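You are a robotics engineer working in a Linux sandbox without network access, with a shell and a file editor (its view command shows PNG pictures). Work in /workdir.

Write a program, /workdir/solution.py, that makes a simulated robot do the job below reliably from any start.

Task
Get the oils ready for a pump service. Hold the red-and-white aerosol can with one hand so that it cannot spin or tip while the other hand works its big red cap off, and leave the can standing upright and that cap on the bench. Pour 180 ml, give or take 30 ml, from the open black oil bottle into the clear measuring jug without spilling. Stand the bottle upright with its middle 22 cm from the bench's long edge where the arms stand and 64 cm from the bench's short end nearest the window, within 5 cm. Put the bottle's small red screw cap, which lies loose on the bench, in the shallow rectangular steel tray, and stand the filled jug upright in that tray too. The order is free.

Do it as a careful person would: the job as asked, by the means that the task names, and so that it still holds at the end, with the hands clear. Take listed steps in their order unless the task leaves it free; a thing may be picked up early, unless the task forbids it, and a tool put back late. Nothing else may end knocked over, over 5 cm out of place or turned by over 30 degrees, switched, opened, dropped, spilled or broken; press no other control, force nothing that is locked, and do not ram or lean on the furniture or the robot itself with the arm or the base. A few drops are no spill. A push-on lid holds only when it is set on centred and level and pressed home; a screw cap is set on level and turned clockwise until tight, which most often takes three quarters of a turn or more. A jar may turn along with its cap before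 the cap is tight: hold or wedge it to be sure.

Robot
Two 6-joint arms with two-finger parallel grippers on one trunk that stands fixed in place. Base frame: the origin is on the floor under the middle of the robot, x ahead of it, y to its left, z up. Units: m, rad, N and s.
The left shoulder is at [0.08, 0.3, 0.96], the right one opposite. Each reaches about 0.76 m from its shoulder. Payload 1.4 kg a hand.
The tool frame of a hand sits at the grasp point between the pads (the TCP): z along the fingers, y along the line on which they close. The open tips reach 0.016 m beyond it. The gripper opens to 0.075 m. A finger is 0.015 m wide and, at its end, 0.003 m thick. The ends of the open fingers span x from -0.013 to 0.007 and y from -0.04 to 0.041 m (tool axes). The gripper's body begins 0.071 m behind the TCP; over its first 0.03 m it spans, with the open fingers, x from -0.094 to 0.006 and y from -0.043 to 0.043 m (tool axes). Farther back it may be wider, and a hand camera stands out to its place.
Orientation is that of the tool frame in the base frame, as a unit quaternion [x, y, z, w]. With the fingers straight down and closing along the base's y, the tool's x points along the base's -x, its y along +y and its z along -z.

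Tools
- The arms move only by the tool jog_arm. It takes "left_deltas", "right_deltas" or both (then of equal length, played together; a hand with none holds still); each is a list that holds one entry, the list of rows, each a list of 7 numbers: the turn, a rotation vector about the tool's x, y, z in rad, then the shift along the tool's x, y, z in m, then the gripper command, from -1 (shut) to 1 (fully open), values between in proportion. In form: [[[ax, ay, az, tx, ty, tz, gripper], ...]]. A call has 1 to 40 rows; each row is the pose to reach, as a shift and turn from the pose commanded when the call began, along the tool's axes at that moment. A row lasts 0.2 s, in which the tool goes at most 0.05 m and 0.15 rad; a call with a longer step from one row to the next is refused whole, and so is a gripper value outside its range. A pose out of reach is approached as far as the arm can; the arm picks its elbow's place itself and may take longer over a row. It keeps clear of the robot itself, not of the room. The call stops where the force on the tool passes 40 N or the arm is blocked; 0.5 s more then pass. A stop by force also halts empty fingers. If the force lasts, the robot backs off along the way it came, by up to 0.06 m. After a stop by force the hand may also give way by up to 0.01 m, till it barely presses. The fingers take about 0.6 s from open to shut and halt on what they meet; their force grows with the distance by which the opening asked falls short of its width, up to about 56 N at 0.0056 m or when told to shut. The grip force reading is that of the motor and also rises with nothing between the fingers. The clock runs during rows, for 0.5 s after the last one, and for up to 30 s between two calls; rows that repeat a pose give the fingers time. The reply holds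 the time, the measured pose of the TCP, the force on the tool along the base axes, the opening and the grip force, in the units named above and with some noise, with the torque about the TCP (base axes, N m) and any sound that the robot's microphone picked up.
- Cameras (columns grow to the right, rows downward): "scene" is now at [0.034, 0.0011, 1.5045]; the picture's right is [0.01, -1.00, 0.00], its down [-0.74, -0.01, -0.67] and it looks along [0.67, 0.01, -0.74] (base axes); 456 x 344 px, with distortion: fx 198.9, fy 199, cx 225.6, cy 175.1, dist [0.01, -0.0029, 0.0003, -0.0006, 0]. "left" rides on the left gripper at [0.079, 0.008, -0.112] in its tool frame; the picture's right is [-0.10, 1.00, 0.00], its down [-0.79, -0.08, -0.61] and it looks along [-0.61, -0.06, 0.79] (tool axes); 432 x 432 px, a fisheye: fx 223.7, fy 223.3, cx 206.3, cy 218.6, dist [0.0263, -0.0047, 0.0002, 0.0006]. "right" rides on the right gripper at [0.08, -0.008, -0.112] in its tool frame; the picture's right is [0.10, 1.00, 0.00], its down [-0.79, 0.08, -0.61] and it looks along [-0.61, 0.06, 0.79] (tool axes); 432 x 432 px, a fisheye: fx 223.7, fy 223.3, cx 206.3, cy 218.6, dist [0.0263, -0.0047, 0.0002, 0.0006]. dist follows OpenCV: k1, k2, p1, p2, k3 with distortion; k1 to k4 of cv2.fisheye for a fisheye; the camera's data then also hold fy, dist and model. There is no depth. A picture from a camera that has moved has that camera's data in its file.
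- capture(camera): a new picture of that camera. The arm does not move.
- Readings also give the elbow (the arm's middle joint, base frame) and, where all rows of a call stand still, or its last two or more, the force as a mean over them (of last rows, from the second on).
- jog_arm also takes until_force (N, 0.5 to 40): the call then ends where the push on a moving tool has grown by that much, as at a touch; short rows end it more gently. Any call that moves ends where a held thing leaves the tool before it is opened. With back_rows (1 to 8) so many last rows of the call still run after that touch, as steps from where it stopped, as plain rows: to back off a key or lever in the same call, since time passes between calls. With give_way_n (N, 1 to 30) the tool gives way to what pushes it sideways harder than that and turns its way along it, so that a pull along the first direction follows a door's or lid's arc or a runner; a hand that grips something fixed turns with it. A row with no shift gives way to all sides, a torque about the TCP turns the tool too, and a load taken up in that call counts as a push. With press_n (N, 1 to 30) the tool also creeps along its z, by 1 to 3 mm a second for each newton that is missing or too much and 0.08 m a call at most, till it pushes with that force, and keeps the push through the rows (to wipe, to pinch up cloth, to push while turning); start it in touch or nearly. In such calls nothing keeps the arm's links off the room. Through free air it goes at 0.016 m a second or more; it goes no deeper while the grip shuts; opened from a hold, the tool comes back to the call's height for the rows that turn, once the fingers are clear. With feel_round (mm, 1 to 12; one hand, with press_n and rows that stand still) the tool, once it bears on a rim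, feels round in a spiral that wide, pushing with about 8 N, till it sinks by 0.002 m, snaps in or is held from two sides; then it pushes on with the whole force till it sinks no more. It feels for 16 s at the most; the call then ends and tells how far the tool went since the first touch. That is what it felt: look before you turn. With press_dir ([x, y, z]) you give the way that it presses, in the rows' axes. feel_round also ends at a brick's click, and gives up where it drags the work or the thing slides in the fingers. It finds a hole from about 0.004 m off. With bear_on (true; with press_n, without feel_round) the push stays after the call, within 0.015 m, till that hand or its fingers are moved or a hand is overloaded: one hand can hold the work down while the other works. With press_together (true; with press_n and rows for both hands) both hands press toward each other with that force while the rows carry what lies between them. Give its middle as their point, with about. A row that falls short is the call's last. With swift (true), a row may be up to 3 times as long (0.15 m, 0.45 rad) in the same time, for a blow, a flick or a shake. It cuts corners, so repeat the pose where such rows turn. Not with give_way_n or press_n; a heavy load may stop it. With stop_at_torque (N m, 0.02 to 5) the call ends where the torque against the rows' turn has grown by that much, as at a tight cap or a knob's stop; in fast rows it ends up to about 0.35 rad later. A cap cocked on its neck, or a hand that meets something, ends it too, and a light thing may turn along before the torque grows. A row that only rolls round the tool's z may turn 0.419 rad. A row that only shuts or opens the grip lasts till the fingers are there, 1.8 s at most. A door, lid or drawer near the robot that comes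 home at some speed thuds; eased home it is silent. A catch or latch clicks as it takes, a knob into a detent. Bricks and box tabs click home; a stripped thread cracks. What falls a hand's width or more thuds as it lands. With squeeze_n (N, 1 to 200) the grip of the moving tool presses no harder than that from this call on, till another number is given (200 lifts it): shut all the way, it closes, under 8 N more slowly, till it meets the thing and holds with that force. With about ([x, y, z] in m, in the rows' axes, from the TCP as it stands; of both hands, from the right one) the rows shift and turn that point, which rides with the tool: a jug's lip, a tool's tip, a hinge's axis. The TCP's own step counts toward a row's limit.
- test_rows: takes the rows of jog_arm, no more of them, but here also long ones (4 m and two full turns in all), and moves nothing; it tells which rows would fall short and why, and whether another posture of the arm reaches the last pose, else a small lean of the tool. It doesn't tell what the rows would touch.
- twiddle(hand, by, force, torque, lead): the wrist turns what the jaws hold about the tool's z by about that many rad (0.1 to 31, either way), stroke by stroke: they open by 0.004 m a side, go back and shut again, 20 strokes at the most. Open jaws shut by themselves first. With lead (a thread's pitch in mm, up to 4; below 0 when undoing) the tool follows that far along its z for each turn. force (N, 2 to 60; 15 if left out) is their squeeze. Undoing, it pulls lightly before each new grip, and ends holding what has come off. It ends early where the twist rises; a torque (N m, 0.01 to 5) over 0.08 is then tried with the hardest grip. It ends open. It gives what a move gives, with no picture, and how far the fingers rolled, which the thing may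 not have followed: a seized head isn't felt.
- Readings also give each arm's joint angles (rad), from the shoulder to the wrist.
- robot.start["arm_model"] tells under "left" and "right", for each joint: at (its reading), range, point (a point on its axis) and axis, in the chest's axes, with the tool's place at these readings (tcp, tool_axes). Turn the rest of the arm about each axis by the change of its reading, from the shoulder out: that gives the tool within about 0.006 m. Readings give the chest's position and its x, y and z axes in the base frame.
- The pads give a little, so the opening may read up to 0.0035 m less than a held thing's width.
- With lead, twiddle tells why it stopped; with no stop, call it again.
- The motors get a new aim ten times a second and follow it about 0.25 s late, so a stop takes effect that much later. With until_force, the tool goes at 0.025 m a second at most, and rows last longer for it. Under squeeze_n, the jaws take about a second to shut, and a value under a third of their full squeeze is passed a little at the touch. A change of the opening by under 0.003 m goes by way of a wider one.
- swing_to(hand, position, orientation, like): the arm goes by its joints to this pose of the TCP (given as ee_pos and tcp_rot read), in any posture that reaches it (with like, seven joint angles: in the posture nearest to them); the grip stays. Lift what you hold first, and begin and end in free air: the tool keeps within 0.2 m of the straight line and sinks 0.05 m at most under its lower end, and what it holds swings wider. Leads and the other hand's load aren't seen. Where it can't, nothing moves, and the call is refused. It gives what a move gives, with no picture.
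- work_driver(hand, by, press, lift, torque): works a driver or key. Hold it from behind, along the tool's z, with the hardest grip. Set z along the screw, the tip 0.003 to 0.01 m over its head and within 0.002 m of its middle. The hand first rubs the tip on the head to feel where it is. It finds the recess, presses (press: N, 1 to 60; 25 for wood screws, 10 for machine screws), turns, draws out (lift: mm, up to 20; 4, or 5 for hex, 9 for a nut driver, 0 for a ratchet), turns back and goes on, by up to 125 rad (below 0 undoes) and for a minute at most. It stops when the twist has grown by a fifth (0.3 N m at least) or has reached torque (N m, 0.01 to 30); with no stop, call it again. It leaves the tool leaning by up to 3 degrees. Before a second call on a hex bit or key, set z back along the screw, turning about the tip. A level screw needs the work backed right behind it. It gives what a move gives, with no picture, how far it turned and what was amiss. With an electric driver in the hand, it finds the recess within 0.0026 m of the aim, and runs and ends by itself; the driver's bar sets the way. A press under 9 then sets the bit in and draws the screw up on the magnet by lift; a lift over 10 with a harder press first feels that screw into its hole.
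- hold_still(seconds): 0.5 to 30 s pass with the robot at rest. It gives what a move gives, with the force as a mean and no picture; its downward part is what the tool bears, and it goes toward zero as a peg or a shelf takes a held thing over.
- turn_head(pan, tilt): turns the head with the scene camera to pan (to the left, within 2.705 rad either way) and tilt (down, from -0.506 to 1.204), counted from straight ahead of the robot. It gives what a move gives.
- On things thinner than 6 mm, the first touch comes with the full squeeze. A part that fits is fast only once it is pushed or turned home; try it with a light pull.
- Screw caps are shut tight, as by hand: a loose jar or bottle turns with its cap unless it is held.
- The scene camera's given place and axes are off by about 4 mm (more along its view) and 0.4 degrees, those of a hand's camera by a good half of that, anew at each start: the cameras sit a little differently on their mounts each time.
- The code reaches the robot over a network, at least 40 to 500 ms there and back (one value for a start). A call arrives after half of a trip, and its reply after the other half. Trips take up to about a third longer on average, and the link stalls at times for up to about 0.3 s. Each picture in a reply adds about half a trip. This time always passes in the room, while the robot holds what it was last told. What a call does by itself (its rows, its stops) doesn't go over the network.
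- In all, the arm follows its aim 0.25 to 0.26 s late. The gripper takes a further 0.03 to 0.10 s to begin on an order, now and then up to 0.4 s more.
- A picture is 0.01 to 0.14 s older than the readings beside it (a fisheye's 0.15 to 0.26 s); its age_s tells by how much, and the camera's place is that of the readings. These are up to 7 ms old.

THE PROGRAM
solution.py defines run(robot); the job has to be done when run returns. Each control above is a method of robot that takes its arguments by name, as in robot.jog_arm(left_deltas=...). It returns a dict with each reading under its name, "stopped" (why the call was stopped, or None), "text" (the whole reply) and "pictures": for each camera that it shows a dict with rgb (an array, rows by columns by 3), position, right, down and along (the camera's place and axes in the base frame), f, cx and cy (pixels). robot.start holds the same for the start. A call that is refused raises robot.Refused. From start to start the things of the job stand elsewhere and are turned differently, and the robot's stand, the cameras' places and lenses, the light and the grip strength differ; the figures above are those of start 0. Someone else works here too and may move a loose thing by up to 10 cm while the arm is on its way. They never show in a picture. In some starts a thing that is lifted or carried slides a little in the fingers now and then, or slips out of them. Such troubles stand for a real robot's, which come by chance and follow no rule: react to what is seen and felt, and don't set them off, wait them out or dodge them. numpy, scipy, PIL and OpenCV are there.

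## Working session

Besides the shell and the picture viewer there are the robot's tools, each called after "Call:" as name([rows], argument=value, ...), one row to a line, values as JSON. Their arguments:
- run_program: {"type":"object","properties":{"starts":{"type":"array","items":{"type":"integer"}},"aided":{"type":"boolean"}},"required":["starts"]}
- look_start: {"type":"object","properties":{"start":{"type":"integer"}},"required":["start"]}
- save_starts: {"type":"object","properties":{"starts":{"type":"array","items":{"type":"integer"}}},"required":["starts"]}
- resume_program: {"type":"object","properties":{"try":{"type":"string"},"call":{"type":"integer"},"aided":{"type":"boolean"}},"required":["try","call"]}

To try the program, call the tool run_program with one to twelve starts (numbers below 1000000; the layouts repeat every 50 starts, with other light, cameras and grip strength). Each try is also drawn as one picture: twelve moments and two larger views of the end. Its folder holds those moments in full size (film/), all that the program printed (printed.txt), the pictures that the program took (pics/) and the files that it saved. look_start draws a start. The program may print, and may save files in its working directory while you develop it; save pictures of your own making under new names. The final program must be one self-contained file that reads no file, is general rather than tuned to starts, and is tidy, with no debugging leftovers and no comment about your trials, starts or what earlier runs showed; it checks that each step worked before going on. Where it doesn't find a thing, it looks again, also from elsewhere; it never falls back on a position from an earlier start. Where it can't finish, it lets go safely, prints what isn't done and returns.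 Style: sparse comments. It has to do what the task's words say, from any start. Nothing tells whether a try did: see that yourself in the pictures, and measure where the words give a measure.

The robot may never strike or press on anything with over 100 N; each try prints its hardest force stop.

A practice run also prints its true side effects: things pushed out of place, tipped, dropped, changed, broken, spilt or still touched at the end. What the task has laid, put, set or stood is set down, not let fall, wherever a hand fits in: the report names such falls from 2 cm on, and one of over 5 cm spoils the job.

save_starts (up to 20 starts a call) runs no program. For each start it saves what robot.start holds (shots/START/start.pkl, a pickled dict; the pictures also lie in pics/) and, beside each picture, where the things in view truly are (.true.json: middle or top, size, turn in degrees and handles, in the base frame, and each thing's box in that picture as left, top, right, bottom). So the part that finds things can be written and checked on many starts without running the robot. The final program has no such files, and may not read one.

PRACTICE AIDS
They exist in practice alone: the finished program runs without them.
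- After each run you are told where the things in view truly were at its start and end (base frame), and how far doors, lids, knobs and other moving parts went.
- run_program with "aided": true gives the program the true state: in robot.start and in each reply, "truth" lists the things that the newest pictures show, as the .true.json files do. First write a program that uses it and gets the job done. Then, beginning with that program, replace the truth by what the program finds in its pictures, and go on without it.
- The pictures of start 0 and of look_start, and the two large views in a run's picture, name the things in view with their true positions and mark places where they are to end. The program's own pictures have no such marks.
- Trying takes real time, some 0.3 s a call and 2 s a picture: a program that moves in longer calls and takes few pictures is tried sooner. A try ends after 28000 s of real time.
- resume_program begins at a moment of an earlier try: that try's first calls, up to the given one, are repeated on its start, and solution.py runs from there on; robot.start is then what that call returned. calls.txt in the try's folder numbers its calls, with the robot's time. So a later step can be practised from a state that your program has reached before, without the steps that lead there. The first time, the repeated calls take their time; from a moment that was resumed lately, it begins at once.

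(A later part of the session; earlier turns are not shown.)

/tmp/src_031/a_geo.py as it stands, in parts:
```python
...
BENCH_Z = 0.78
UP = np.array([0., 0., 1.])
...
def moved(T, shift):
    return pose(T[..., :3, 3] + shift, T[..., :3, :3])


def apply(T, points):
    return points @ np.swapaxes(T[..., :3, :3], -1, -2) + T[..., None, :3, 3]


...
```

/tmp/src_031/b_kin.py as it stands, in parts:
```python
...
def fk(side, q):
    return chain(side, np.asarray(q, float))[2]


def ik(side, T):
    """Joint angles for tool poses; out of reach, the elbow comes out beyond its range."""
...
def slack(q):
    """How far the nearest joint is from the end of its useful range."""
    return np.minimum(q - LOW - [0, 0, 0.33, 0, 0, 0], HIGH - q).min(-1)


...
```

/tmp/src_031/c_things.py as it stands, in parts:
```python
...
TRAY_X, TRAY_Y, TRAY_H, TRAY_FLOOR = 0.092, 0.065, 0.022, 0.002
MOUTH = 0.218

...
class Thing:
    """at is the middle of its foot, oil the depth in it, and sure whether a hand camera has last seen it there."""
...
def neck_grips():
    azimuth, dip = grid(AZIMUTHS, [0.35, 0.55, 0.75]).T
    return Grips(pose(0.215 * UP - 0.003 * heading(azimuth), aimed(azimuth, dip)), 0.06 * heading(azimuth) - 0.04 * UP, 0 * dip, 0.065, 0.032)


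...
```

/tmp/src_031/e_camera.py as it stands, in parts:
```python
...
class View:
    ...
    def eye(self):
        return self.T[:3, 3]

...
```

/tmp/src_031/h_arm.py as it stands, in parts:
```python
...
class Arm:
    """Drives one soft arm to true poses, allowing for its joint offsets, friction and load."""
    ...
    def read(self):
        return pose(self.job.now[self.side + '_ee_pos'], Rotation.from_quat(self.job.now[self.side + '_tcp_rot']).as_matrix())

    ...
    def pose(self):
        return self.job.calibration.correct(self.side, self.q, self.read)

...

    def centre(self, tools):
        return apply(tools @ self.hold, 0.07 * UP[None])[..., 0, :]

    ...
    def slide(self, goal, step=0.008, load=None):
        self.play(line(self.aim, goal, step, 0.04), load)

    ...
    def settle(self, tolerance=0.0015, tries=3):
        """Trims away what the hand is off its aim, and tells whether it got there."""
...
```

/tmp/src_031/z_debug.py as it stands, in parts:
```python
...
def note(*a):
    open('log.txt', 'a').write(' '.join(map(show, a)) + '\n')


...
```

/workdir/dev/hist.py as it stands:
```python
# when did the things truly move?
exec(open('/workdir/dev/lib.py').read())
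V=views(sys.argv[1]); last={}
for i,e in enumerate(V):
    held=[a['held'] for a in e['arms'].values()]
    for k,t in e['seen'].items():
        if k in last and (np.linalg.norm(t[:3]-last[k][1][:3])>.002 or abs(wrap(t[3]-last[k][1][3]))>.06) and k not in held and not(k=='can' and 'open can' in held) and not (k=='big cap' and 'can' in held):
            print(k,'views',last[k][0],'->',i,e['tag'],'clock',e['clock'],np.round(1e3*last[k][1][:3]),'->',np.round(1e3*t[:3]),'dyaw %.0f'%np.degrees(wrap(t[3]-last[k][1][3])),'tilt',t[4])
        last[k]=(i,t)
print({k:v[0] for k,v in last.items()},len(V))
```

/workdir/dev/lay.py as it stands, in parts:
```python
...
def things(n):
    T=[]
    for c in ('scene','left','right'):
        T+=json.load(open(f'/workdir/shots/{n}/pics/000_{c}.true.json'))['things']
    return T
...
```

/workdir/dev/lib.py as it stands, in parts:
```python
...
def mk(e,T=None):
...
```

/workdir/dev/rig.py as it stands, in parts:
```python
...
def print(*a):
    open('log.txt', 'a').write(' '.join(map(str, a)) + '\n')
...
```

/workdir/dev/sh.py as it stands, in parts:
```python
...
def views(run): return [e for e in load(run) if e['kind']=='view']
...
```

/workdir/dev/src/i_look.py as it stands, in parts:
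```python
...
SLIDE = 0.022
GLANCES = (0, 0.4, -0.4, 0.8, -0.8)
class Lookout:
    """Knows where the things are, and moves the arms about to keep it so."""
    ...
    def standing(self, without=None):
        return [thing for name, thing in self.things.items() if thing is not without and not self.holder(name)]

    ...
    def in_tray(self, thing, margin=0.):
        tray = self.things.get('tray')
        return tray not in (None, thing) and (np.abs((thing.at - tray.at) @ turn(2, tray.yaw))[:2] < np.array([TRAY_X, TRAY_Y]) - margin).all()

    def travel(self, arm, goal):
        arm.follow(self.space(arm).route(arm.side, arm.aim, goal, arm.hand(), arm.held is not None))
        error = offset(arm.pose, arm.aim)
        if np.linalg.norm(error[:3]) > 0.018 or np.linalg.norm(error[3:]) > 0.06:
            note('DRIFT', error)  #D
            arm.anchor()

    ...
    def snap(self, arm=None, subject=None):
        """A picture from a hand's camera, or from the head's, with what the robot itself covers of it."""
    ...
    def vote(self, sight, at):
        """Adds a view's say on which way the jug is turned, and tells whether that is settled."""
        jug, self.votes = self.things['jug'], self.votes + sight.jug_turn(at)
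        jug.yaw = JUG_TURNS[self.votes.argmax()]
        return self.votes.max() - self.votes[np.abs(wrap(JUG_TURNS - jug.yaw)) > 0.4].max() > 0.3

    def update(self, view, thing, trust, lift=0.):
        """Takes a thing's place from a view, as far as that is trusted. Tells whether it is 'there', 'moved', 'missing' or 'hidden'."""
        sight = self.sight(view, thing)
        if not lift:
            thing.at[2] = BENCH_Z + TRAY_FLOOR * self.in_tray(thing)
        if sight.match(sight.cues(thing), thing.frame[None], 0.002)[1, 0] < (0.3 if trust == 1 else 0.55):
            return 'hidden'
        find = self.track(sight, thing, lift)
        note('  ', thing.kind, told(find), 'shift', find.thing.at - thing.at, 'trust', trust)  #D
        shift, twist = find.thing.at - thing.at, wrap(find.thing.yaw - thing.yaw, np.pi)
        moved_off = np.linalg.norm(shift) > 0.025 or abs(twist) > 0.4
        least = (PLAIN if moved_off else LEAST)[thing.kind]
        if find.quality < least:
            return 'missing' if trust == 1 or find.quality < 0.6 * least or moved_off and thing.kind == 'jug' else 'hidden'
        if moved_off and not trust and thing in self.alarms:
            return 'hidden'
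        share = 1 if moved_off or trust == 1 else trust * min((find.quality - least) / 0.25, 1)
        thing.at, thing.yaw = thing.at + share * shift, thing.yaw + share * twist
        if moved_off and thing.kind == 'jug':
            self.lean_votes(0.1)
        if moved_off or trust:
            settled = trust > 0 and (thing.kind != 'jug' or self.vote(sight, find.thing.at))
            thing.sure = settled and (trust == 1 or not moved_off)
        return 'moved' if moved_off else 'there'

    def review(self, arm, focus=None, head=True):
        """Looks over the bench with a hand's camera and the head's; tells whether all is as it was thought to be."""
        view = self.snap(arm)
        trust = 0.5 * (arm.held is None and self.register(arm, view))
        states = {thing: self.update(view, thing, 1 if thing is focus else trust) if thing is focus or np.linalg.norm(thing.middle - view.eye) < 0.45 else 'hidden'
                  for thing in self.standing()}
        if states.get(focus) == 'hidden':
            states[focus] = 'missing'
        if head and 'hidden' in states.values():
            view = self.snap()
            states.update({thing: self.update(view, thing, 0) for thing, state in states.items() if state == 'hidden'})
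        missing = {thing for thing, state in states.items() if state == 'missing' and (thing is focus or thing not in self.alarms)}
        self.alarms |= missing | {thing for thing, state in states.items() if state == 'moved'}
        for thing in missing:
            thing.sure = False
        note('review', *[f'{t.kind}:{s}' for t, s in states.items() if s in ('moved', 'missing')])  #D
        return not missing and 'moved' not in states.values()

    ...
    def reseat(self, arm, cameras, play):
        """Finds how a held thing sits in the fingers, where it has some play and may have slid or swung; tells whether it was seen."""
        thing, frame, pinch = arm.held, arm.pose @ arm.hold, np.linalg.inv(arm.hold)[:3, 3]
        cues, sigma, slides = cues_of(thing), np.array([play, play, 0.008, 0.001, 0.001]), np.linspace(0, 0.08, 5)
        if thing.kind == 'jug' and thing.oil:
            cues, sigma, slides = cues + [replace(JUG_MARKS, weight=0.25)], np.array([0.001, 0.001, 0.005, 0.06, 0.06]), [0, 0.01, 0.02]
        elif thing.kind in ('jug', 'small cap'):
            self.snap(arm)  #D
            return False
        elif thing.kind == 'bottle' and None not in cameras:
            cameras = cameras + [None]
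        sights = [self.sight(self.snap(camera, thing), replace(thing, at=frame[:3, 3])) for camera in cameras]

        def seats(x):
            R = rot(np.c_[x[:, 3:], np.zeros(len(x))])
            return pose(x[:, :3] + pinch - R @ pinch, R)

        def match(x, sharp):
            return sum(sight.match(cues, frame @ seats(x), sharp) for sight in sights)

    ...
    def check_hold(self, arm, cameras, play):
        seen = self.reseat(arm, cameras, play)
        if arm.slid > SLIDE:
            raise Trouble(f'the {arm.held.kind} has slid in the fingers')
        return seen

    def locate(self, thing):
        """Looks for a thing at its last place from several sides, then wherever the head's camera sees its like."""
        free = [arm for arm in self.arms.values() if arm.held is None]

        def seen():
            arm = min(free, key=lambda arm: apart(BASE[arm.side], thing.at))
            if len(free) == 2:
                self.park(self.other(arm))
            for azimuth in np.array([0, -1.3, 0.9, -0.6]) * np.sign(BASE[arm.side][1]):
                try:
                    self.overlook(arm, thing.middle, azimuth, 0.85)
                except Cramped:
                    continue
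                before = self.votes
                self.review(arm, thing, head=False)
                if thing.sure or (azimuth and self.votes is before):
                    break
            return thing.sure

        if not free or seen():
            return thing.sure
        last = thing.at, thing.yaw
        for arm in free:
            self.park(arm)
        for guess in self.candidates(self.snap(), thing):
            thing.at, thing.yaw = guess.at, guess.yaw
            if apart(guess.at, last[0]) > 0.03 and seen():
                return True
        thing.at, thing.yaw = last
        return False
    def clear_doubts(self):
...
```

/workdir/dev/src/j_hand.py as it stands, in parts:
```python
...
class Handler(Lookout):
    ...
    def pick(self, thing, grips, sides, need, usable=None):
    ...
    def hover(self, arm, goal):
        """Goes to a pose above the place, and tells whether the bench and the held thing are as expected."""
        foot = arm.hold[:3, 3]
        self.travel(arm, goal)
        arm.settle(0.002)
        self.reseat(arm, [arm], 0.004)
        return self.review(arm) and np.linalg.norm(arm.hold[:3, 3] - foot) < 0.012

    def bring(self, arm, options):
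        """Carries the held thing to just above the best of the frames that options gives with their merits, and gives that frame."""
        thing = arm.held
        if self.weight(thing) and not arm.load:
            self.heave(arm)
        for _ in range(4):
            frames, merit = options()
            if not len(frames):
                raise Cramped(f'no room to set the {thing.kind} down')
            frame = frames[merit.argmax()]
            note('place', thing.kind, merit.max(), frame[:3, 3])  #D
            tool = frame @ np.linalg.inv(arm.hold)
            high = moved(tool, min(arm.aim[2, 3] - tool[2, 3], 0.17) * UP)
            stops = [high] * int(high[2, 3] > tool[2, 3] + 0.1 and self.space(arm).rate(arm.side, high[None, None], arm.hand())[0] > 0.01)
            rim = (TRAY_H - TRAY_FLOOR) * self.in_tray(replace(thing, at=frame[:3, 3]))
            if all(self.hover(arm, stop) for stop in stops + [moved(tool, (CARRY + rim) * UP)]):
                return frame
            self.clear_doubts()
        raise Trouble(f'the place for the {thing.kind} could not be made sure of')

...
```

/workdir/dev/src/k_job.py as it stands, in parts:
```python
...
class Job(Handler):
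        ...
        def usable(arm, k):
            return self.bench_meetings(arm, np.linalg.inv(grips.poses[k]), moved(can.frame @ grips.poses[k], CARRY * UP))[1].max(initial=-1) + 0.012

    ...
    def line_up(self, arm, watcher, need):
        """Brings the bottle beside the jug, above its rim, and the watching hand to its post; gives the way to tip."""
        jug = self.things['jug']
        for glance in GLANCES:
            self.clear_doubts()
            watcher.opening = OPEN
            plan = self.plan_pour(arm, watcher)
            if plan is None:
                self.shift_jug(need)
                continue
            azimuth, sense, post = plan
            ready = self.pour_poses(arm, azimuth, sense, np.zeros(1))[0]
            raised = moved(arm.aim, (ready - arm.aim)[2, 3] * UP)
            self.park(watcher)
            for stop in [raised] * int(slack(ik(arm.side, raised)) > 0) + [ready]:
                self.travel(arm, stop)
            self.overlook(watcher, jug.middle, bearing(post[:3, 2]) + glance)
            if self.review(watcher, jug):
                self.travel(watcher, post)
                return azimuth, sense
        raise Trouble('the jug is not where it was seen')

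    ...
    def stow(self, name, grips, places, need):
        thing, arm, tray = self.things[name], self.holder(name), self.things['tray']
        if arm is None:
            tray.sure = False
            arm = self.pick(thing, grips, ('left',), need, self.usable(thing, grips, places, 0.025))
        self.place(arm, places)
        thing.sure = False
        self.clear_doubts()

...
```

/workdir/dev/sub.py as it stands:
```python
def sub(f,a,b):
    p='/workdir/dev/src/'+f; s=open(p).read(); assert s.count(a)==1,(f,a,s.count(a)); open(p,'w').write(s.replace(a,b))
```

```bash
cd /workdir; awk '/^== fill_jug/{f=1} f' runs/032_start14/log.txt | grep -E "^==|TROUBLE|^grip|^place|^spot|^closed|pour plan|DRIFT|^view .*\(|~" | cut -c1-170 | awk '/has slid/{f=1} {a[NR]=$0} f&&!g{for(i=NR-14;i<NR;i++)print a[i]; g=1} f' | head -60
```

```text
   ~ r travel.follow 439.3 [594.3 -4.5 1058.7] e [-0.2 1.0 1.9 0.4 -0.3 -0.1] F (-1.1 -0.8 -6.4) w 0.0334  
   ~ r travel.follow 444.2 [533.4 119.0 1068.7] e [3.1 -0.3 -8.1 -0.4 0.3 -0.1] F (-13.8 -8.1 -7) w 0.0334  
   ~ l travel.follow 450.2 [378.9 192.6 994.8] e [-0.1 0.4 0.4 0.1 0.1 0.1] F (0.4 1.3 1.5) w 0.075  
   ~ l overlook.wait 451 [378.9 192.6 994.7] e [-0.1 0.4 0.5 0.1 0.1 0.1] F (0.5 0.4 1.4) w 0.075  
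view 75 left line_up.review (bottle [-6.2 -12.8 -100.1] tilt 4)
view 76 scene line_up.review (bottle [-6.5 -12.6 -100.0] tilt 4)
   ~ l travel.follow 458.5 [338.9 245.4 888.3] e [0.7 -1.1 0.8 -0.1 -0.3 -0.1] F (1 -0.3 2.6) w 0.075  
   ~ r settle.wait 459.4 [536.1 119.2 1060.6] e [0.3 -0.4 0.0 0.1 0.0 -0.3] F (-2.2 -1.1 -2.6) w 0.0334  
view 77 left pour.watch (bottle [-7.0 -13.5 -100.5] tilt 5)
view 78 scene check_hold.reseat (bottle [-7.0 -13.5 -100.5] tilt 5)
view 79 left check_hold.reseat (bottle [-7.0 -13.5 -100.5] tilt 5)
spot bottle [-22.4 5.7 -89.1 -0.1 0.1] 0.31/0.65 0.02/0.36 [165.0 164.9 69.4 93.7 239.3]
   ~ r pour.tip 461.8 [533.6 134.3 1151.1] e [9.4 5.4 -1.5 -0.5 1.3 -0.1] F (-5.8 -4.8 -3.9) w 0.0334  
   ~ r pour.tip 462.6 [534.9 135.1 1136.5] e [8.1 4.5 13.1 0.7 -0.7 0.0] F (-2.7 -1.7 -3) w 0.0334  
TROUBLE the bottle has slid in the fingers (attempt fill_jug pour check_hold)
   ~ l travel.follow 470.2 [206.6 587.7 1120.1] e [0.1 0.4 -0.3 -0.3 0.2 0.1] F (0.2 -0.2 -2.7) w 0.075  
   ~ lS attempt.recover 471 [206.6 587.4 1120.0] e [0.1 0.7 -0.2 -0.3 0.2 0.1] F (1.2 -0.5 -2.6) w 0.075  
   ~ rS attempt.recover 471.8 [534.3 135.4 1138.0] e [8.6 4.2 11.6 0.6 -0.5 -0.1] F (0.7 -0.9 -0.8) w 0.0334  
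== fill_jug
place bottle 0.03994 [603.5 -1.2 780.0]
   ~ r travel.follow 478 [614.3 -4.4 1147.2] e [1.9 1.3 2.5 0.3 -0.6 -0.2] F (-2.9 -2.3 -3.8) w 0.0334  
   ~ r settle.wait 479 [615.8 -3.6 1147.4] e [0.4 0.6 2.2 0.4 -0.3 0.6] F (-6.3 -4.4 -6) w 0.0334  
   ~ r settle.wait 480 [616.1 -2.6 1148.9] e [0.1 -0.5 0.7 0.1 -0.3 0.1] F (-6.8 -4.6 -6.2) w 0.0334  
view 80 right hover.reseat (bottle [1.0 1.8 -10.8] tilt 5)
view 81 scene hover.reseat (bottle [1.0 1.8 -10.8] tilt 5)
spot bottle [2.0 -7.0 0.1 -0.2 0.2] 0.07/0.46 0.05/0.39 [122.3 118.0 117.9 116.7 113.6 124.5]
view 82 right hover.review (bottle [1.0 1.8 -10.8] tilt 5)
view 83 scene hover.review (bottle [1.0 1.8 -10.8] tilt 5)
   ~ r travel.follow 485 [617.4 -1.1 1006.5] e [-1.2 -1.9 -3.9 -0.3 0.4 0.1] F (-0.9 -0.5 -1) w 0.0334  
   ~ r settle.wait 486 [615.7 -1.8 1001.4] e [0.5 -1.2 1.2 -0.3 0.0 -0.3] F (1.6 1.2 -1.3) w 0.0334  
view 84 right hover.reseat (bottle [0.0 2.6 -10.3] tilt 4)
view 85 scene hover.reseat (bottle [0.0 2.6 -10.3] tilt 4)
spot bottle [2.5 -6.8 81.9 -0.3 0.1] 0.10/0.41 0.06/0.22 [65.3 106.3 104.9 90.0 62.5 64.9]
view 86 right hover.review (bottle [-4.2 8.9 -93.1] tilt 4)
view 87 scene hover.review (bottle [-4.2 8.9 -93.1] tilt 4)
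place bottle 0.03994 [603.5 -1.2 780.0]
   ~ r travel.follow 489.1 [613.8 1.1 1000.5] e [-1.8 1.8 2.1 -0.1 0.0 -0.2] F (0.4 -0.3 -1.5) w 0.0334  
   ~ r settle.wait 490.1 [610.9 4.4 1000.0] e [1.1 -1.5 2.6 0.1 -0.1 -0.1] F (0 -0.3 -2.4) w 0.0334  
   ~ r settle.wait 491.1 [611.1 2.8 998.8] e [0.9 0.1 3.9 0.4 -0.5 -0.0] F (-1.3 -0.7 -4.8) w 0.0334  
   ~ r settle.wait 492.1 [611.2 2.4 998.7] e [0.9 0.5 3.9 0.4 -0.5 -0.0] F (-2.8 -1.8 -4.2) w 0.0334  
view 88 right hover.reseat (bottle [-4.5 6.8 -93.6] tilt 5)
view 89 scene hover.reseat (bottle [-4.5 6.8 -93.6] tilt 5)
spot bottle [0.0 0.4 1.5 -0.1 0.0] 0.11/0.39 0.05/0.20 [148.4 148.6 148.4 147.4 66.1 43.9]
view 90 right hover.review (bottle [-4.5 6.4 -95.1] tilt 5)
view 91 scene hover.review (bottle [-4.5 6.4 -95.1] tilt 5)
   ~ r travel.follow 496.5 [623.1 7.3 991.0] e [-11.0 -4.4 -70.2 -4.8 9.2 0.9] F (-1.4 -0.8 5.3) w 0.0328  
DRIFT [-11.0 -4.4 -70.2 -83.6 161.1 16.4]
   ~ rS hover.travel 497.3 [623.9 5.7 990.9] e [-11.9 -2.8 -70.2 -4.7 9.2 1.2] F (-1.8 -0.2 4.8) w 0.0328  
   ~ r settle.wait 498.5 [623.2 7.8 987.8] e [-11.2 -4.9 -67.0 -5.0 9.8 0.6] F (-2.2 -0.8 11) w 0.0328  
   ~ r settle.wait 499.9 [623.2 4.2 992.2] e [-11.2 -1.3 -71.5 -5.0 11.4 1.1] F (-0.3 -0.2 0.5) w 0.0328 stopped in row 2 (right hand): the arm was blocked; the commanded
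TROUBLE the right arm was stopped: stopped in row 2 (right hand): the arm was blocked; the commanded pose is now the measured one (attempt fill_jug take_bottle turn_bottl
   ~ lS attempt.recover 500.8 [205.3 586.8 1121.6] e [1.3 1.3 -1.8 -0.3 0.4 -0.2] F (-0.3 -1.2 -2.3) w 0.075  
   ~ rS attempt.recover 501.6 [623.9 3.6 995.1] e [-0.6 0.6 -2.9 0.2 0.3 0.1] F (-0.4 1.1 -6.7) w 0.0328  
== fill_jug
place bottle 0.03994 [603.5 -1.2 780.0]
   ~ r travel.follow 504.2 [624.4 5.9 991.0] e [-12.3 -3.4 -71.8 -4.5 10.6 1.0] F (-1 -1 2.7) w 0.0328  
DRIFT [-12.3 -3.4 -71.8 -79.2 184.4 17.0]
   ~ rS hover.travel 505 [624.5 5.9 990.9] e [-12.5 -3.4 -71.7 -4.5 10.5 0.8] F (-1.6 0.1 3) w 0.0328  
   ~ r settle.wait 506.1 [625.5 4.8 988.1] e [-13.4 -2.3 -68.8 -5.4 10.0 1.0] F (-2.5 -1.3 9.1) w 0.0328  
   ~ r settle.wait 507.6 [625.4 0.1 992.1] e [-13.3 2.4 -72.9 -5.0 11.5 1.7] F (0.1 -0.3 0.7) w 0.0328 stopped in row 2 (right hand): the arm was blocked; the commanded p
```

```bash
cd /workdir; awk '/^== fill_jug/{f=1} f' runs/032_start14/log.txt | grep -E "^==|TROUBLE|^grip|^place|^spot|^closed|pour plan|DRIFT|^view .*\(|~|review" | cut -c1-150 | awk '/has slid/{exit} 1' | grep -v "settle.wait" | head -70
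```

```text
== fill_jug
grip bottle 0.01218 (right 2)
grip bottle 0.01218 (right 2)
   ~ r travel.follow 342.9 [558.8 -88.0 1009.6] e [1.8 1.5 0.4 -0.0 -0.3 0.1] F (-10.9 -4.5 -4.2) w 0.0749  
   ~ r overlook.wait 343.7 [558.9 -88.0 1010.0] e [1.7 1.5 0.0 0.0 -0.3 0.0] F (-5.4 -1.9 -2.3) w 0.0749  
view 55 right pick.review
view 56 scene pick.review
review
grip bottle 0.002 None
grip bottle 0.005 None
TROUBLE no room to take the bottle (attempt fill_jug take_bottle pick)
   ~ lS attempt.recover 347.4 [206.0 587.9 1119.9] e [0.6 0.2 -0.1 -0.1 -0.0 -0.1] F (0.7 2.2 0.9) w 0.075  
   ~ r travel.follow 355.4 [205.9 -586.9 1121.7] e [0.7 -1.2 -1.9 0.2 -0.1 0.0] F (3.4 -2.9 5.3) w 0.0749  
   ~ rS attempt.recover 356.1 [205.9 -587.0 1121.6] e [0.7 -1.1 -1.8 0.2 -0.1 0.0] F (1.7 -1.4 1.8) w 0.0749  
== fill_jug
grip bottle 0.007 None
grip bottle 0.04 (right 0)
   ~ r travel.follow 364.2 [549.9 -85.1 1012.1] e [0.6 1.3 -2.1 0.0 0.5 0.1] F (3.6 0.5 1.6) w 0.0649  
   ~ r overlook.wait 365 [549.9 -85.2 1011.8] e [0.6 1.4 -1.8 0.0 0.4 -0.0] F (-1.8 -1.9 0.8) w 0.0649  
view 57 right pick.review
view 58 scene pick.review
review
grip bottle 0.04 (right 0)
   ~ r travel.follow 370.7 [571.5 -53.3 1032.0] e [-0.9 1.2 3.0 0.3 -0.4 0.2] F (5.6 0.6 2) w 0.0649  
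   ~ r reach.wait 372.5 [570.7 -52.5 1035.7] e [-0.1 0.4 -0.7 -0.2 0.1 -0.2] F (4.9 2 0.2) w 0.0649  
   ~ r reach.slide 373.5 [570.8 -55.6 1036.6] e [0.5 -0.9 0.0 -0.2 0.1 -0.6] F (5.6 1.4 1.7) w 0.0649  
   ~ r reach.slide 375.1 [587.6 -29.0 1017.0] e [1.3 0.4 -2.4 -0.1 -0.0 -0.2] F (-6.6 -3.7 -1.1) w 0.0649  
   ~ r reach.wait 378.8 [588.6 -28.0 1013.8] e [0.3 -0.6 0.9 0.0 -0.0 0.1] F (-3.4 -1.5 0.1) w 0.0649  
   ~ r reach.slide 380.6 [598.4 -2.1 992.7] e [2.9 -0.2 3.5 0.4 -0.7 -0.2] F (-3.8 -2.5 0) w 0.0649  
   ~ r jaws.wait 383.2 [602.0 -1.3 996.3] e [-0.7 -1.0 -0.1 -0.0 0.2 0.2] F (-2.4 -2.3 -0.2) w 0.0333  
closed bottle 0.0333
   ~ r heave.slide 384.8 [600.8 -0.1 1005.4] e [1.4 -0.8 1.0 0.1 -0.5 0.1] F (-5 -2.6 -6.4) w 0.0333  
   ~ r heave.slide 386 [602.2 -0.7 1015.1] e [-0.0 -0.2 1.3 0.2 -0.6 0.2] F (7.5 2.9 -3.3) w 0.0333  
view 61 right lift.reseat (bottle [-4.9 3.9 -4.5] tilt 1)
view 62 scene lift.reseat (bottle [-4.9 3.9 -4.5] tilt 1)
spot bottle [-0.7 -0.4 -3.8 0.0 -0.1] 0.14/0.57 0.32/0.68 [455.6 455.8 251.0 251.0 251.1]
place bottle 0.04 [602.8 1.1 780.0]
   ~ r travel.follow 390.2 [601.7 0.2 1022.7] e [0.4 1.2 -3.8 -0.1 0.0 0.1] F (-5.1 -5.3 -4.8) w 0.0333  
view 63 right hover.reseat (bottle [-4.3 4.2 -0.1] tilt 0)
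view 64 scene hover.reseat (bottle [-4.3 4.2 -0.1] tilt 0)
spot bottle [-1.0 0.4 4.2 0.1 -0.1] 0.16/0.53 0.07/0.37 [225.2 224.8 139.6 192.2 8.8]
view 65 right hover.review (bottle [-3.2 4.1 -4.3] tilt 0)
view 66 scene hover.review (bottle [-3.2 4.1 -4.3] tilt 0)
review
   ~ r lower.slide 394.2 [604.3 2.5 1010.8] e [-1.2 -1.3 -4.1 -0.3 0.3 0.1] F (-1.6 -1.1 -1.4) w 0.0333  
   ~ r lower.slide 397.5 [603.3 1.6 998.6] e [-0.2 -0.4 -6.9 -0.3 0.6 0.1] F (0.3 -0.2 0) w 0.0333  
   ~ r lower.wait 398.7 [603.8 2.4 996.2] e [-0.7 -1.2 -4.5 -0.6 1.1 0.2] F (1 0.1 4.1) w 0.0333  
view 67 right set_down.lower (bottle [-3.5 3.6 -1.1] tilt 0)
   ~ r jaws.wait 401.3 [604.5 1.2 997.4] e [-1.4 -0.0 -5.8 -0.6 1.1 0.3] F (-0.2 -0.8 -0.4) w 0.0653  
   ~ r let_go.slide 403.2 [546.7 -13.4 1030.8] e [-1.6 -0.9 6.7 0.3 0.2 -0.1] F (7 3.3 0) w 0.0653  
   ~ rS set_down.let_go 404 [546.1 -12.9 1030.2] e [-1.0 -1.4 7.3 0.4 0.0 -0.1] F (3.9 1.4 -0.6) w 0.0653  
grip bottle 0.037 (right 0)
   ~ r travel.follow 408.4 [524.2 -18.9 1024.2] e [0.4 -0.9 -0.6 -0.0 0.1 -0.1] F (-0.8 -0.6 1.9) w 0.0749  
   ~ r overlook.wait 409.2 [524.2 -18.9 1024.1] e [0.4 -0.9 -0.5 0.0 0.1 -0.0] F (-2.9 -1.9 -1.9) w 0.0749  
view 69 right pick.review
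view 70 scene pick.review
review
grip bottle 0.037 (right 0)
   ~ r travel.follow 418 [473.9 29.7 1036.2] e [27.3 -57.0 -143.7 6.0 -12.2 -1.7] F (5.8 5.6 2.1) w 0.0749  
   ~ r travel.follow 423.8 [501.4 -27.1 892.5] e [-0.2 -0.2 -0.0 -0.1 -0.3 -0.2] F (1.1 2.5 -0.3) w 0.0749  
   ~ r reach.wait 424.6 [501.3 -27.1 892.4] e [-0.1 -0.3 0.1 -0.1 -0.3 -0.2] F (0.8 0.5 0.9) w 0.0749  
   ~ r reach.slide 425.6 [499.3 -27.5 891.3] e [-0.7 1.5 0.8 -0.1 -0.1 0.1] F (1.9 2.1 -0.4) w 0.0749  
   ~ r reach.slide 427.6 [551.2 -13.1 892.5] e [0.9 -0.2 -0.4 -0.4 0.2 0.1] F (-4.4 -1.4 1.8) w 0.0749  
   ~ r reach.wait 428.4 [551.3 -13.1 892.7] e [0.8 -0.2 -0.6 -0.4 0.2 0.1] F (-3.8 -1 1.9) w 0.0749  
   ~ r reach.slide 430.8 [593.3 -2.6 892.0] e [0.7 -0.9 -0.2 -0.2 0.1 0.0] F (-4.3 -3.5 2.3) w 0.0749  
   ~ r jaws.wait 432.3 [593.6 -2.7 892.0] e [0.4 -0.8 -0.2 -0.1 0.1 0.1] F (-3.8 -1.8 2.4) w 0.057  
closed bottle 0.057
   ~ r heave.slide 434.1 [593.4 -4.1 900.6] e [0.6 0.6 1.4 0.5 -0.7 -0.1] F (0.8 1.1 -7.2) w 0.057  
   ~ r heave.slide 435.3 [592.7 -4.5 908.4] e [1.3 1.0 3.5 0.7 -1.0 -0.1] F (-0.1 0.1 -6.8) w 0.057  
view 73 right lift.reseat (bottle [-2.1 8.2 -3.0] tilt 2)
```

```bash
cd /workdir; export OMP_NUM_THREADS=1 OPENBLAS_NUM_THREADS=1; rm -rf /tmp/src_032; cp -r dev/src /tmp/src_032; grep -n "clear_doubts" dev/src/*.py | cut -c1-120; grep -v '   ~' runs/032_start3/log.txt | awk '/^== fill_jug/{f=1} f' | grep -E "^==|TROUBLE|^grip|^place|^spot|^closed|pour plan|DRIFT|^view .*\(|review|bottle" | cut -c1-140 | awk '{a[NR]=$0} /left the tool/&&!g{for(i=NR-6;i<NR;i++)print a[i]; g=NR} g&&NR<g+14'; python dev/hist.py 032_start3 | head; python dev/slips.py 032
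```

```text
dev/src/i_look.py:279:    def clear_doubts(self):
dev/src/i_look.py:333:        self.clear_doubts()
dev/src/j_hand.py:49:            self.clear_doubts()
dev/src/j_hand.py:157:            self.clear_doubts()
dev/src/k_job.py:129:        self.clear_doubts()
dev/src/k_job.py:173:        self.clear_doubts()
dev/src/k_job.py:223:            self.clear_doubts()
dev/src/k_job.py:330:        self.clear_doubts()
dev/src/k_job.py:340:            self.clear_doubts()
dev/src/k_job.py:385:        self.clear_doubts()
   bottle 0.41/0.86<10 1 -1 1d> shift [-0.7 0.2 0.3] trust 1
closed bottle 0.0335
view 73 right lift.reseat (bottle [-11.6 -0.2 1.4] tilt 1)
view 74 scene lift.reseat (bottle [-11.6 -0.2 1.4] tilt 1)
spot bottle [-2.0 1.3 -0.2 0.2 0.0] 0.23/0.70 0.40/0.72 [621.2 620.9 377.6 378.0 503.3]
place bottle 0.04 [516.1 -131.2 780.0]
TROUBLE the right arm was stopped: stopped in row 16 (right hand): the held thing left the tool; the commanded pose is now the measured one 
== fill_jug
view 75 right seen.review
   bottle 0.36/1.00<9 0 1 -1d> shift [-26.6 -11.0 0.0] trust 1
review bottle:moved
grip bottle 0.01401 (right 0)
grip bottle 0.01401 (right 0)
view 76 right pick.review
   bottle 0.43/1.00<10 -2 1 -0d> shift [1.2 -2.4 0.0] trust 1
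view 77 scene pick.review
review
grip bottle 0.01055 (right 0)
   bottle 0.46/1.00<9 -2 -0 -1d> shift [-1.3 -0.2 -0.9] trust 1
   bottle 0.37/1.00<8 -1 -2 -1d> shift [-0.3 1.3 -1.3] trust 1
small cap views 24 -> 25 place.set_down clock 214.0 [375. 242. 794.] -> [373. 241. 792.] dyaw 0 tilt 0.0
jug views 48 -> 49 hover.reseat clock 347.9 [520.  77. 852.] -> [526.  78. 852.] dyaw 1 tilt 0.0
jug views 51 -> 52 hover.reseat clock 356.1 [526.  78. 852.] -> [559.  96. 852.] dyaw -15 tilt 0.0
bottle views 74 -> 75 seen.review clock 493.5 [ 505. -130.  913.] -> [ 505. -131.  891.] dyaw -32 tilt 0.0
big cap views 127 -> 128 lift.reseat clock 679.8 [473.  81. 803.] -> [465.  81. 803.] dyaw 4 tilt 0.0
jug views 133 -> 134 place.set_down clock 708.6 [445. 300. 855.] -> [444. 298. 854.] dyaw 0 tilt 0.0
{'can': 137, 'bottle': 137, 'jug': 137, 'small cap': 137, 'tray': 137, 'big cap': 137} 138
032_start10 
032_start11 
032_start14 can t+72..92 grip 95->107 foot 1->8; bottle t+1..17 grip 116->214 foot 12->75; bottle t+58..106 grip 214->193 foot 4->6
032_start15 
032_start17 
032_start18 
032_start3 
032_start36 
032_start4 
032_start6 bottle t+0..4 grip 113->149 foot 0->0; bottle t+70..88 grip 105->128 foot 86->150
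032_start7 
032_start8 
```

```bash
cd /workdir; export OMP_NUM_THREADS=1 OPENBLAS_NUM_THREADS=1; awk '/^view 44 /{f=1} /^view 55 /{exit} f' runs/032_start3/log.txt | cut -c1-150 | grep -v "settle.wait"; python dev/ov.py 032_start3 3 1 "[47,48,49,50,51,52]" things >/dev/null 2>&1
```

```text
view 44 left hover.review (big cap [-20.8 8.5 0.8] tilt 1) (open can [-6.4 0.2 1.0] tilt 1)
   far 0.32/0.89<194 21 1 0d>
   jug 0.32/0.89<194 21 1 0d> shift [184.1 15.4 0.0] trust 0
view 45 scene hover.review (big cap [-20.8 8.5 0.8] tilt 1) (open can [-6.4 0.2 1.0] tilt 1)
   bottle 0.58/0.86<9 -1 1 3d> shift [0.9 -0.5 0.0] trust 0
review jug:missing
NOT FOUND jug
TROUBLE the jug was not found (attempt uncap place bring clear_doubts)
   ~ lS attempt.recover 338.3 [398.3 17.0 827.0] e [0.7 0.2 1.0 0.0 -0.2 0.0] F (-1.2 -0.2 1.6) w 0.064  
   ~ rS attempt.recover 339.2 [395.8 -183.3 863.3] e [-1.5 -2.8 -1.9 -1.1 -0.7 0.0] F (0.7 0 -1.1) w 0.0651  
== uncap
place big cap 0.007928 [405.0 13.8 780.0]
   ~ l travel.follow 340.7 [392.6 22.7 822.0] e [0.6 0.3 1.8 0.0 -0.2 -0.1] F (0.9 -2.1 1) w 0.064  
view 46 left hover.reseat (big cap [-20.4 9.5 1.8] tilt 1) (open can [-6.6 0.1 1.0] tilt 1)
spot big cap [-0.3 -0.6 -0.2 -0.5 -0.1] 0.34/0.67 [327.6 327.0 337.9 -35.0 -35.0]
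view 47 left hover.review (big cap [-21.1 9.4 2.0] tilt 1) (open can [-6.6 0.1 1.0] tilt 1)
   far 0.35/0.81<151 14 1 0d>
   jug 0.35/0.81<151 14 1 0d> shift [140.8 8.0 0.0] trust 0
view 48 scene hover.review (big cap [-21.1 9.4 2.0] tilt 1) (open can [-6.6 0.1 1.0] tilt 1)
   bottle 0.58/0.86<9 -1 1 3d> shift [0.9 -0.5 0.0] trust 0
review jug:moved
NOT FOUND jug
TROUBLE the jug was not found (attempt uncap place bring clear_doubts)
   ~ lS attempt.recover 343.7 [392.9 23.2 821.7] e [0.3 -0.2 2.1 -0.0 -0.3 -0.1] F (-0.5 -0.5 1.7) w 0.064  
   ~ rS attempt.recover 344.5 [395.9 -183.2 863.3] e [-1.6 -2.9 -1.9 -1.1 -0.7 0.0] F (-0.2 0.4 -2.4) w 0.0651  
== uncap
place big cap 0.03895 [465.0 43.8 780.0]
   ~ l travel.follow 347.9 [453.0 51.9 823.7] e [-0.5 1.0 0.3 0.4 -0.0 0.5] F (-1 0.1 4) w 0.064  
view 49 left hover.reseat (big cap [-21.5 8.3 1.2] tilt 1) (open can [-6.6 0.2 0.9] tilt 1)
spot big cap [1.0 -0.9 0.4 -0.2 -0.1] 0.34/0.61 [327.9 342.8 330.3 -35.0 -35.0]
view 50 left hover.review (big cap [-21.8 6.9 0.8] tilt 1) (open can [-6.6 0.2 0.9] tilt 1)
   far 0.32/0.80<197 30 1 -1d>
   jug 0.35/0.72<177 -0 1 -1d> shift [32.1 -13.0 0.0] trust 0
view 51 scene hover.review (big cap [-21.8 6.9 0.8] tilt 1) (open can [-6.6 0.2 0.9] tilt 1)
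   bottle 0.58/0.86<9 -1 1 3d> shift [0.9 -0.5 0.0] trust 0
review jug:moved
NOT FOUND jug
TROUBLE the jug was not found (attempt uncap place bring clear_doubts)
   ~ lS attempt.recover 350.8 [453.2 52.1 823.7] e [-0.7 0.8 0.3 0.4 -0.0 0.5] F (-0.8 -0.1 0.3) w 0.064  
   ~ rS attempt.recover 351.7 [396.0 -183.4 863.4] e [-1.7 -2.7 -2.0 -1.0 -0.7 -0.1] F (0.4 0.8 -3.2) w 0.0651  
== uncap
place big cap 0.03896 [495.0 73.8 780.0]
   ~ l travel.follow 355.1 [482.2 76.1 824.6] e [-1.6 1.8 -1.0 0.2 0.1 0.6] F (-2.1 0.7 4.2) w 0.064  
view 52 left hover.reseat (big cap [-22.6 4.8 1.0] tilt 1) (open can [-6.7 0.3 0.9] tilt 1)
spot big cap [0.0 -0.2 0.1 -0.3 -0.1] 0.34/0.56 [336.8 337.2 334.1 -35.0 -35.0]
view 53 left hover.review (big cap [-22.7 4.6 0.9] tilt 1) (open can [-6.7 0.3 0.9] tilt 1)
   bottle 0.59/0.65<15 -1 1 2d> shift [6.8 -0.6 0.0] trust 0
view 54 scene hover.review (big cap [-22.7 4.6 0.9] tilt 1) (open can [-6.7 0.3 0.9] tilt 1)
   far 0.23/1.00<200 -94 1 14d>
   jug 0.23/1.00<200 -94 1 14d> shift [56.2 -76.4 0.0] trust 0
review jug:missing
NOT FOUND jug
TROUBLE the jug was not found (attempt uncap place bring clear_doubts)
   ~ lS attempt.recover 359.2 [482.0 77.5 824.3] e [-1.4 0.4 -0.7 0.4 0.1 -0.1] F (0.8 -1 1.8) w 0.064  
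   ~ rS attempt.recover 360 [396.0 -183.5 863.4] e [-1.7 -2.6 -2.0 -0.9 -0.6 -0.1] F (1.1 0.2 -2.6) w 0.0651  
== uncap
place big cap 0.03896 [495.0 73.8 780.0]
   ~ l travel.follow 361.4 [482.1 77.7 824.1] e [-1.5 0.0 -0.6 0.4 0.1 -0.1] F (1 -1.7 1.8) w 0.064  
```

View /workdir/v/a.png

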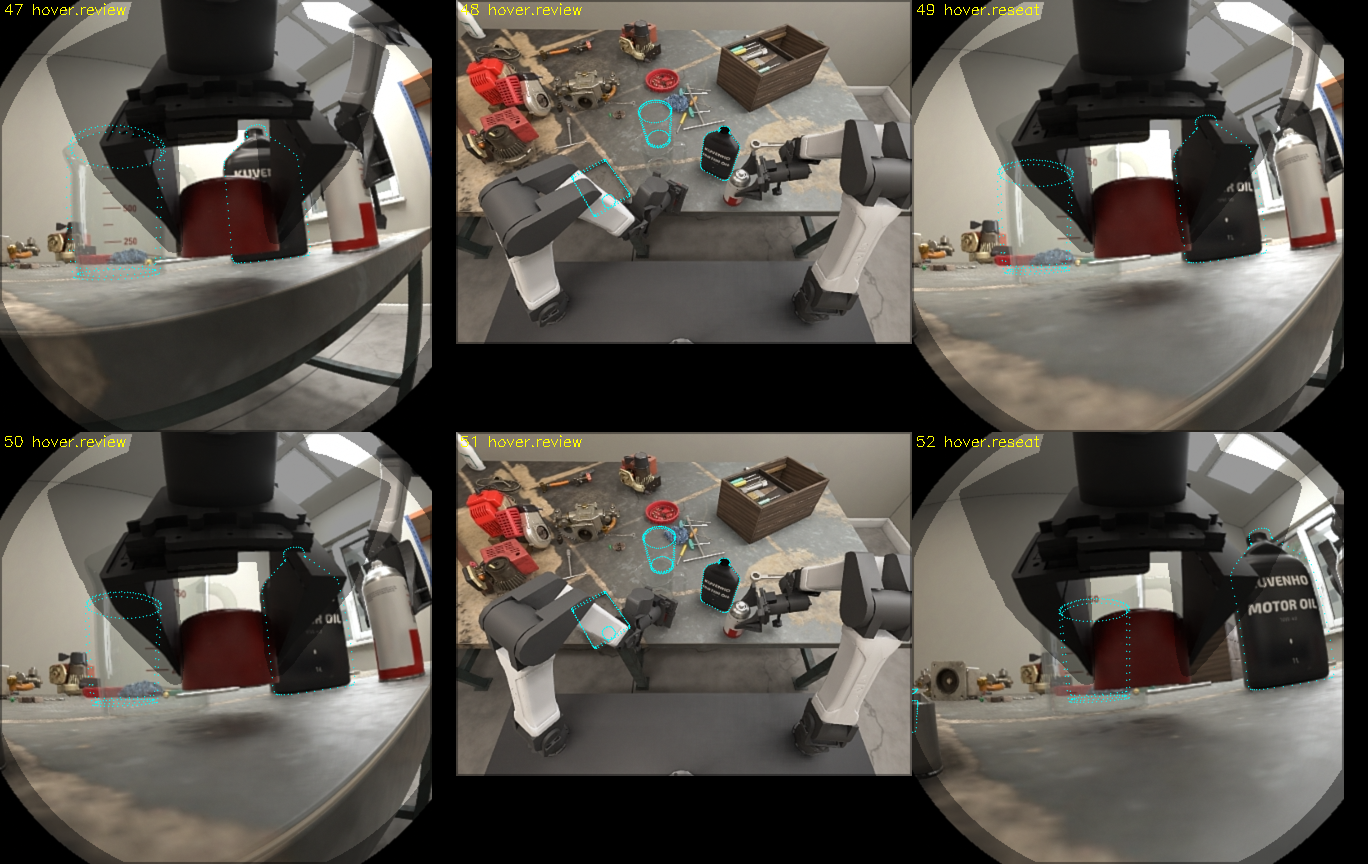

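```bash
cd /workdir; export OMP_NUM_THREADS=1 OPENBLAS_NUM_THREADS=1; python - <<'EOF'
import sys; sys.path.insert(0,'dev')
from sub import sub
# looks of a loaded hand only raise doubts; the head gives a second opinion
sub('i_look.py', """        if moved_off and not trust and thing in self.alarms:
            return 'hidden'
""", """        if moved_off and not trust and (view.fisheye or thing in self.alarms):
            return 'missing'
""")
sub('i_look.py', """            settled = trust > 0 and (thing.kind != 'jug' or self.vote(sight, find.thing.at))""",
 """            settled = trust > 0 and (thing.kind != 'jug' or self.in_tray(thing, 0.04) or self.vote(sight, find.thing.at))""")
sub('i_look.py', """        states = {thing: self.update(view, thing, 1 if thing is focus else trust) if thing is focus or np.linalg.norm(thing.middle - view.eye) < 0.45 else 'hidden'
                  for thing in self.standing()}
        if states.get(focus) == 'hidden':
            states[focus] = 'missing'
        if head and 'hidden' in states.values():
            view = self.snap()
            states.update({thing: self.update(view, thing, 0) for thing, state in states.items() if state == 'hidden'})
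""", """        reach = min(0.45, 3.5 * (view.eye[2] - BENCH_Z))
        states = {thing: self.update(view, thing, 1 if thing is focus else trust) if thing is focus or np.linalg.norm(thing.middle - view.eye) < reach else 'hidden'
                  for thing in self.standing()}
        unclear = [thing for thing, state in states.items() if state in ('hidden', 'missing') and thing is not focus]
        if head and unclear:
            view = self.snap()
            states.update({thing: state for thing in unclear if (state := self.update(view, thing, 0)) != 'hidden'})
        if states.get(focus) == 'hidden':
            states[focus] = 'missing'
""")
sub('i_look.py', """        if not free or seen():
            return thing.sure
""", """        if seen():
            return True
""")
sub('i_look.py', """    def locate(self, thing):
        \"\"\"Looks for a thing at its last place from several sides, then wherever the head's camera sees its like.\"\"\"
        free = [arm for arm in self.arms.values() if arm.held is None]

""", """    def locate(self, thing, free):
        \"\"\"Looks for a thing with the free hands: at its last place from several sides, then wherever the head's camera sees its like.\"\"\"
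""")
sub('i_look.py', """    def clear_doubts(self):
        for thing in self.standing():
            needed = thing.kind in ('jug', 'tray')
            if not thing.sure and self.misses[thing] < 2 + 3 * needed:
                self.misses[thing] += not self.locate(thing)
                thing.sure or note('NOT FOUND', thing.kind)  #D
            if needed and not thing.sure:
""", """    def clear_doubts(self, needed=None):
        free = [arm for arm in self.arms.values() if arm.held is None]
        for thing in self.standing():
            if free and not thing.sure and (thing is needed or self.misses[thing] < 3):
                self.misses[thing] = 0 if self.locate(thing, free) else self.misses[thing] + 1
                thing.sure or note('NOT FOUND', thing.kind)  #D
            if thing is needed and not thing.sure:
""")
sub('j_hand.py', """            self.clear_doubts()
            if not thing.sure:
                break
""", """            self.clear_doubts(thing)
""")
sub('k_job.py', """        for glance in GLANCES:
            self.clear_doubts()
            watcher.opening""", """        for glance in GLANCES:
            self.clear_doubts(jug)
            watcher.opening""")
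sub('k_job.py', """            tray.sure = False
            arm = self.pick(thing, grips, ('left',), need, self.usable(thing, grips, places, 0.025))
""", """            tray.sure = False
            self.clear_doubts(tray)
            arm = self.pick(thing, grips, ('left',), need, self.usable(thing, grips, places, 0.025))
""")
# a bottle that slid to its neck
sub('h_arm.py', """    def centre(self, tools):""", """    def slip(self, drop):
        \"\"\"Notes that the held thing hangs lower in the fingers by so much.\"\"\"
        self.hold, self.slid = self.hold @ pose(-drop * UP, np.eye(3)), self.slid + drop

    def centre(self, tools):""")
sub('i_look.py', """        thing, frame, pinch = arm.held, arm.pose @ arm.hold, np.linalg.inv(arm.hold)[:3, 3]
        cues, sigma""", """        thing = arm.held
        cues, sigma""")
sub('i_look.py', """        elif thing.kind == 'bottle' and None not in cameras:
            cameras = cameras + [None]
        sights =""", """        elif thing.kind == 'bottle':
            cameras = cameras + [None] * (None not in cameras)
            if arm.width < 0.045:
                arm.slip(NECK - np.linalg.inv(arm.hold)[2, 3])
                slides = [arm.slid]
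        frame, pinch = arm.pose @ arm.hold, np.linalg.inv(arm.hold)[:3, 3]
        sights =""")
sub('c_things.py', "MOUTH = 0.218", "NECK, MOUTH = 0.215, 0.218")
sub('c_things.py', "pose(0.215 * UP", "pose(NECK * UP")
sub('j_hand.py', """        self.travel(arm, goal)
        arm.settle(0.002)
""", """        self.travel(arm, goal)
        # A hand that stays above its aim rests on the thing, which must have slid.
        if (arm.pose - arm.aim)[2, 3] > 0.022:
            drop = (arm.pose @ arm.hold)[2, 3] - BENCH_Z
            note('RESTS', drop)  #D
            arm.slip(drop)
            arm.slide(moved(arm.aim, drop * UP))
            return False
        arm.settle(0.002)
""")
sub('k_job.py', """            for stop in [raised] * int(slack(ik(arm.side, raised)) > 0) + [ready]:
                self.travel(arm, stop)
""", """            if slack(ik(arm.side, raised)) > 0:
                self.travel(arm, raised)
                self.check_hold(arm, [arm], 0.004)
            self.travel(arm, ready)
""")
EOF
sed -i 's/DEEPER|/DEEPER|RESTS|/' dev/sum.sh; sed -n '/def locate/,/def measure_bench/p' dev/src/i_look.py; grep -h "travel.follow" runs/032_*/log.txt | grep -v "w 0.07[0-9]* " | awk '{for(i=1;i<=NF;i++) if($i=="e"){print $(i+3)}}' | sort -n | awk '{a[NR]=$1} END{print NR, a[1],a[2],a[3],a[6],a[7],a[8],a[9],a[10],a[12],a[15],a[20],a[NR-3],a[NR]}'
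```

```text
    def locate(self, thing, free):
        """Looks for a thing with the free hands: at its last place from several sides, then wherever the head's camera sees its like."""
        def seen():
            arm = min(free, key=lambda arm: apart(BASE[arm.side], thing.at))
            if len(free) == 2:
                self.park(self.other(arm))
            for azimuth in np.array([0, -1.3, 0.9, -0.6]) * np.sign(BASE[arm.side][1]):
                try:
                    self.overlook(arm, thing.middle, azimuth, 0.85)
                except Cramped:
                    continue
                before = self.votes
                self.review(arm, thing, head=False)
                if thing.sure or (azimuth and self.votes is before):
                    break
            return thing.sure

        if seen():
            return True
        last = thing.at, thing.yaw
        for arm in free:
            self.park(arm)
        for guess in self.candidates(self.snap(), thing):
            thing.at, thing.yaw = guess.at, guess.yaw
            if apart(guess.at, last[0]) > 0.03 and seen():
                return True
        thing.at, thing.yaw = last
        return False

    def clear_doubts(self, needed=None):
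        free = [arm for arm in self.arms.values() if arm.held is None]
        for thing in self.standing():
            if free and not thing.sure and (thing is needed or self.misses[thing] < 3):
                self.misses[thing] = 0 if self.locate(thing, free) else self.misses[thing] + 1
                thing.sure or note('NOT FOUND', thing.kind)  #D
            if thing is needed and not thing.sure:
                raise Trouble(f'the {thing.kind} was not found')

    def measure_bench(self):
305 -172.0 -136.6 -135.2 -125.8 -125.2 -80.5 -71.8 -71.8 -71.8 -55.1 -26.4 9.3 103.8
```

```bash
cd /workdir; export OMP_NUM_THREADS=1 OPENBLAS_NUM_THREADS=1; python - <<'EOF'
import sys; sys.path.insert(0,'dev')
from sub import sub
sub('i_look.py', """                arm.slip(NECK - np.linalg.inv(arm.hold)[2, 3])
""", """                drop = NECK - np.linalg.inv(arm.hold)[2, 3]
                arm.slip(drop * (drop > SLIDE))
""")
EOF
dev/build.sh; (python dev/fake.py "[0,4,14,36]" a q & python dev/fake.py "[52,55,59,74]" b q; wait)
python - <<'EOF'
exec(open('/workdir/dev/lib.py').read())
class A: pass
def note(*a):
    if a[0]=='spot': print(np.round(1e3*a[2][:3]),np.round(1e3*a[-1]))
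told2=lambda *a:''
V=views('032_start14')
for cams in ([78,79],[80,81],[84,85]):
    e=V[cams[0]]; a=e['arms']['right']; a0=V[78]['arms']['right']
    J=Lookout.__new__(Lookout); J.things={k:Thing(t[0],t[1],t[2],t[3]) for k,t in e['things'].items()}
    arm=A(); arm.held=J.things['bottle']; arm.pose=fk('right',a['q']); arm.hold=a0['hold'].copy(); arm.slid=0.; arm.width=a['width']; J.arms={'right':arm}
    arm.slip=lambda d:Arm.slip(arm,d)
    pics={(None if V[i]['camera']=='scene' else 'h'):V[i] for i in cams}
    J.snap=lambda c,t: mk(pics[c])
    print(J.reseat(arm,['h'],.004),arm.slid,1e3*(e['seen']['bottle'][:3]-apply(arm.pose@arm.hold,.1115*UP[None])[0]))
EOF
```

```text
52 ok can21 tleN21 jug57 cUFbj 12s
55 ok can21 tleN21 jug57 cUFbj 13s
0 ok+y tleN21 jug57 can21 cUFbjU 25s
4 ok+y+r can89 jug57 cUFbcj 14s
59 ok+y tleN21 jug57 can21 cUFbjU 22s
14 ok can21 tleN21 jug57 cUFbj 10s
74 ok+y jug57 can21 cUFbcjU 10s
36 ok+y(0.62) jug57 can21 cUFbjU 14s
[-16.  -6.  -3.] [351.]
True 0.10418410127680018 [-11.1   3.6   3.7]
[-12.   2.  -0.] [122.]
False 0.10143969180648477 [-22.    1.6   1.6]
[-6.  5.  2.] [78.]
False 0.10143969180648477 [-23.    2.2   2.1]
```

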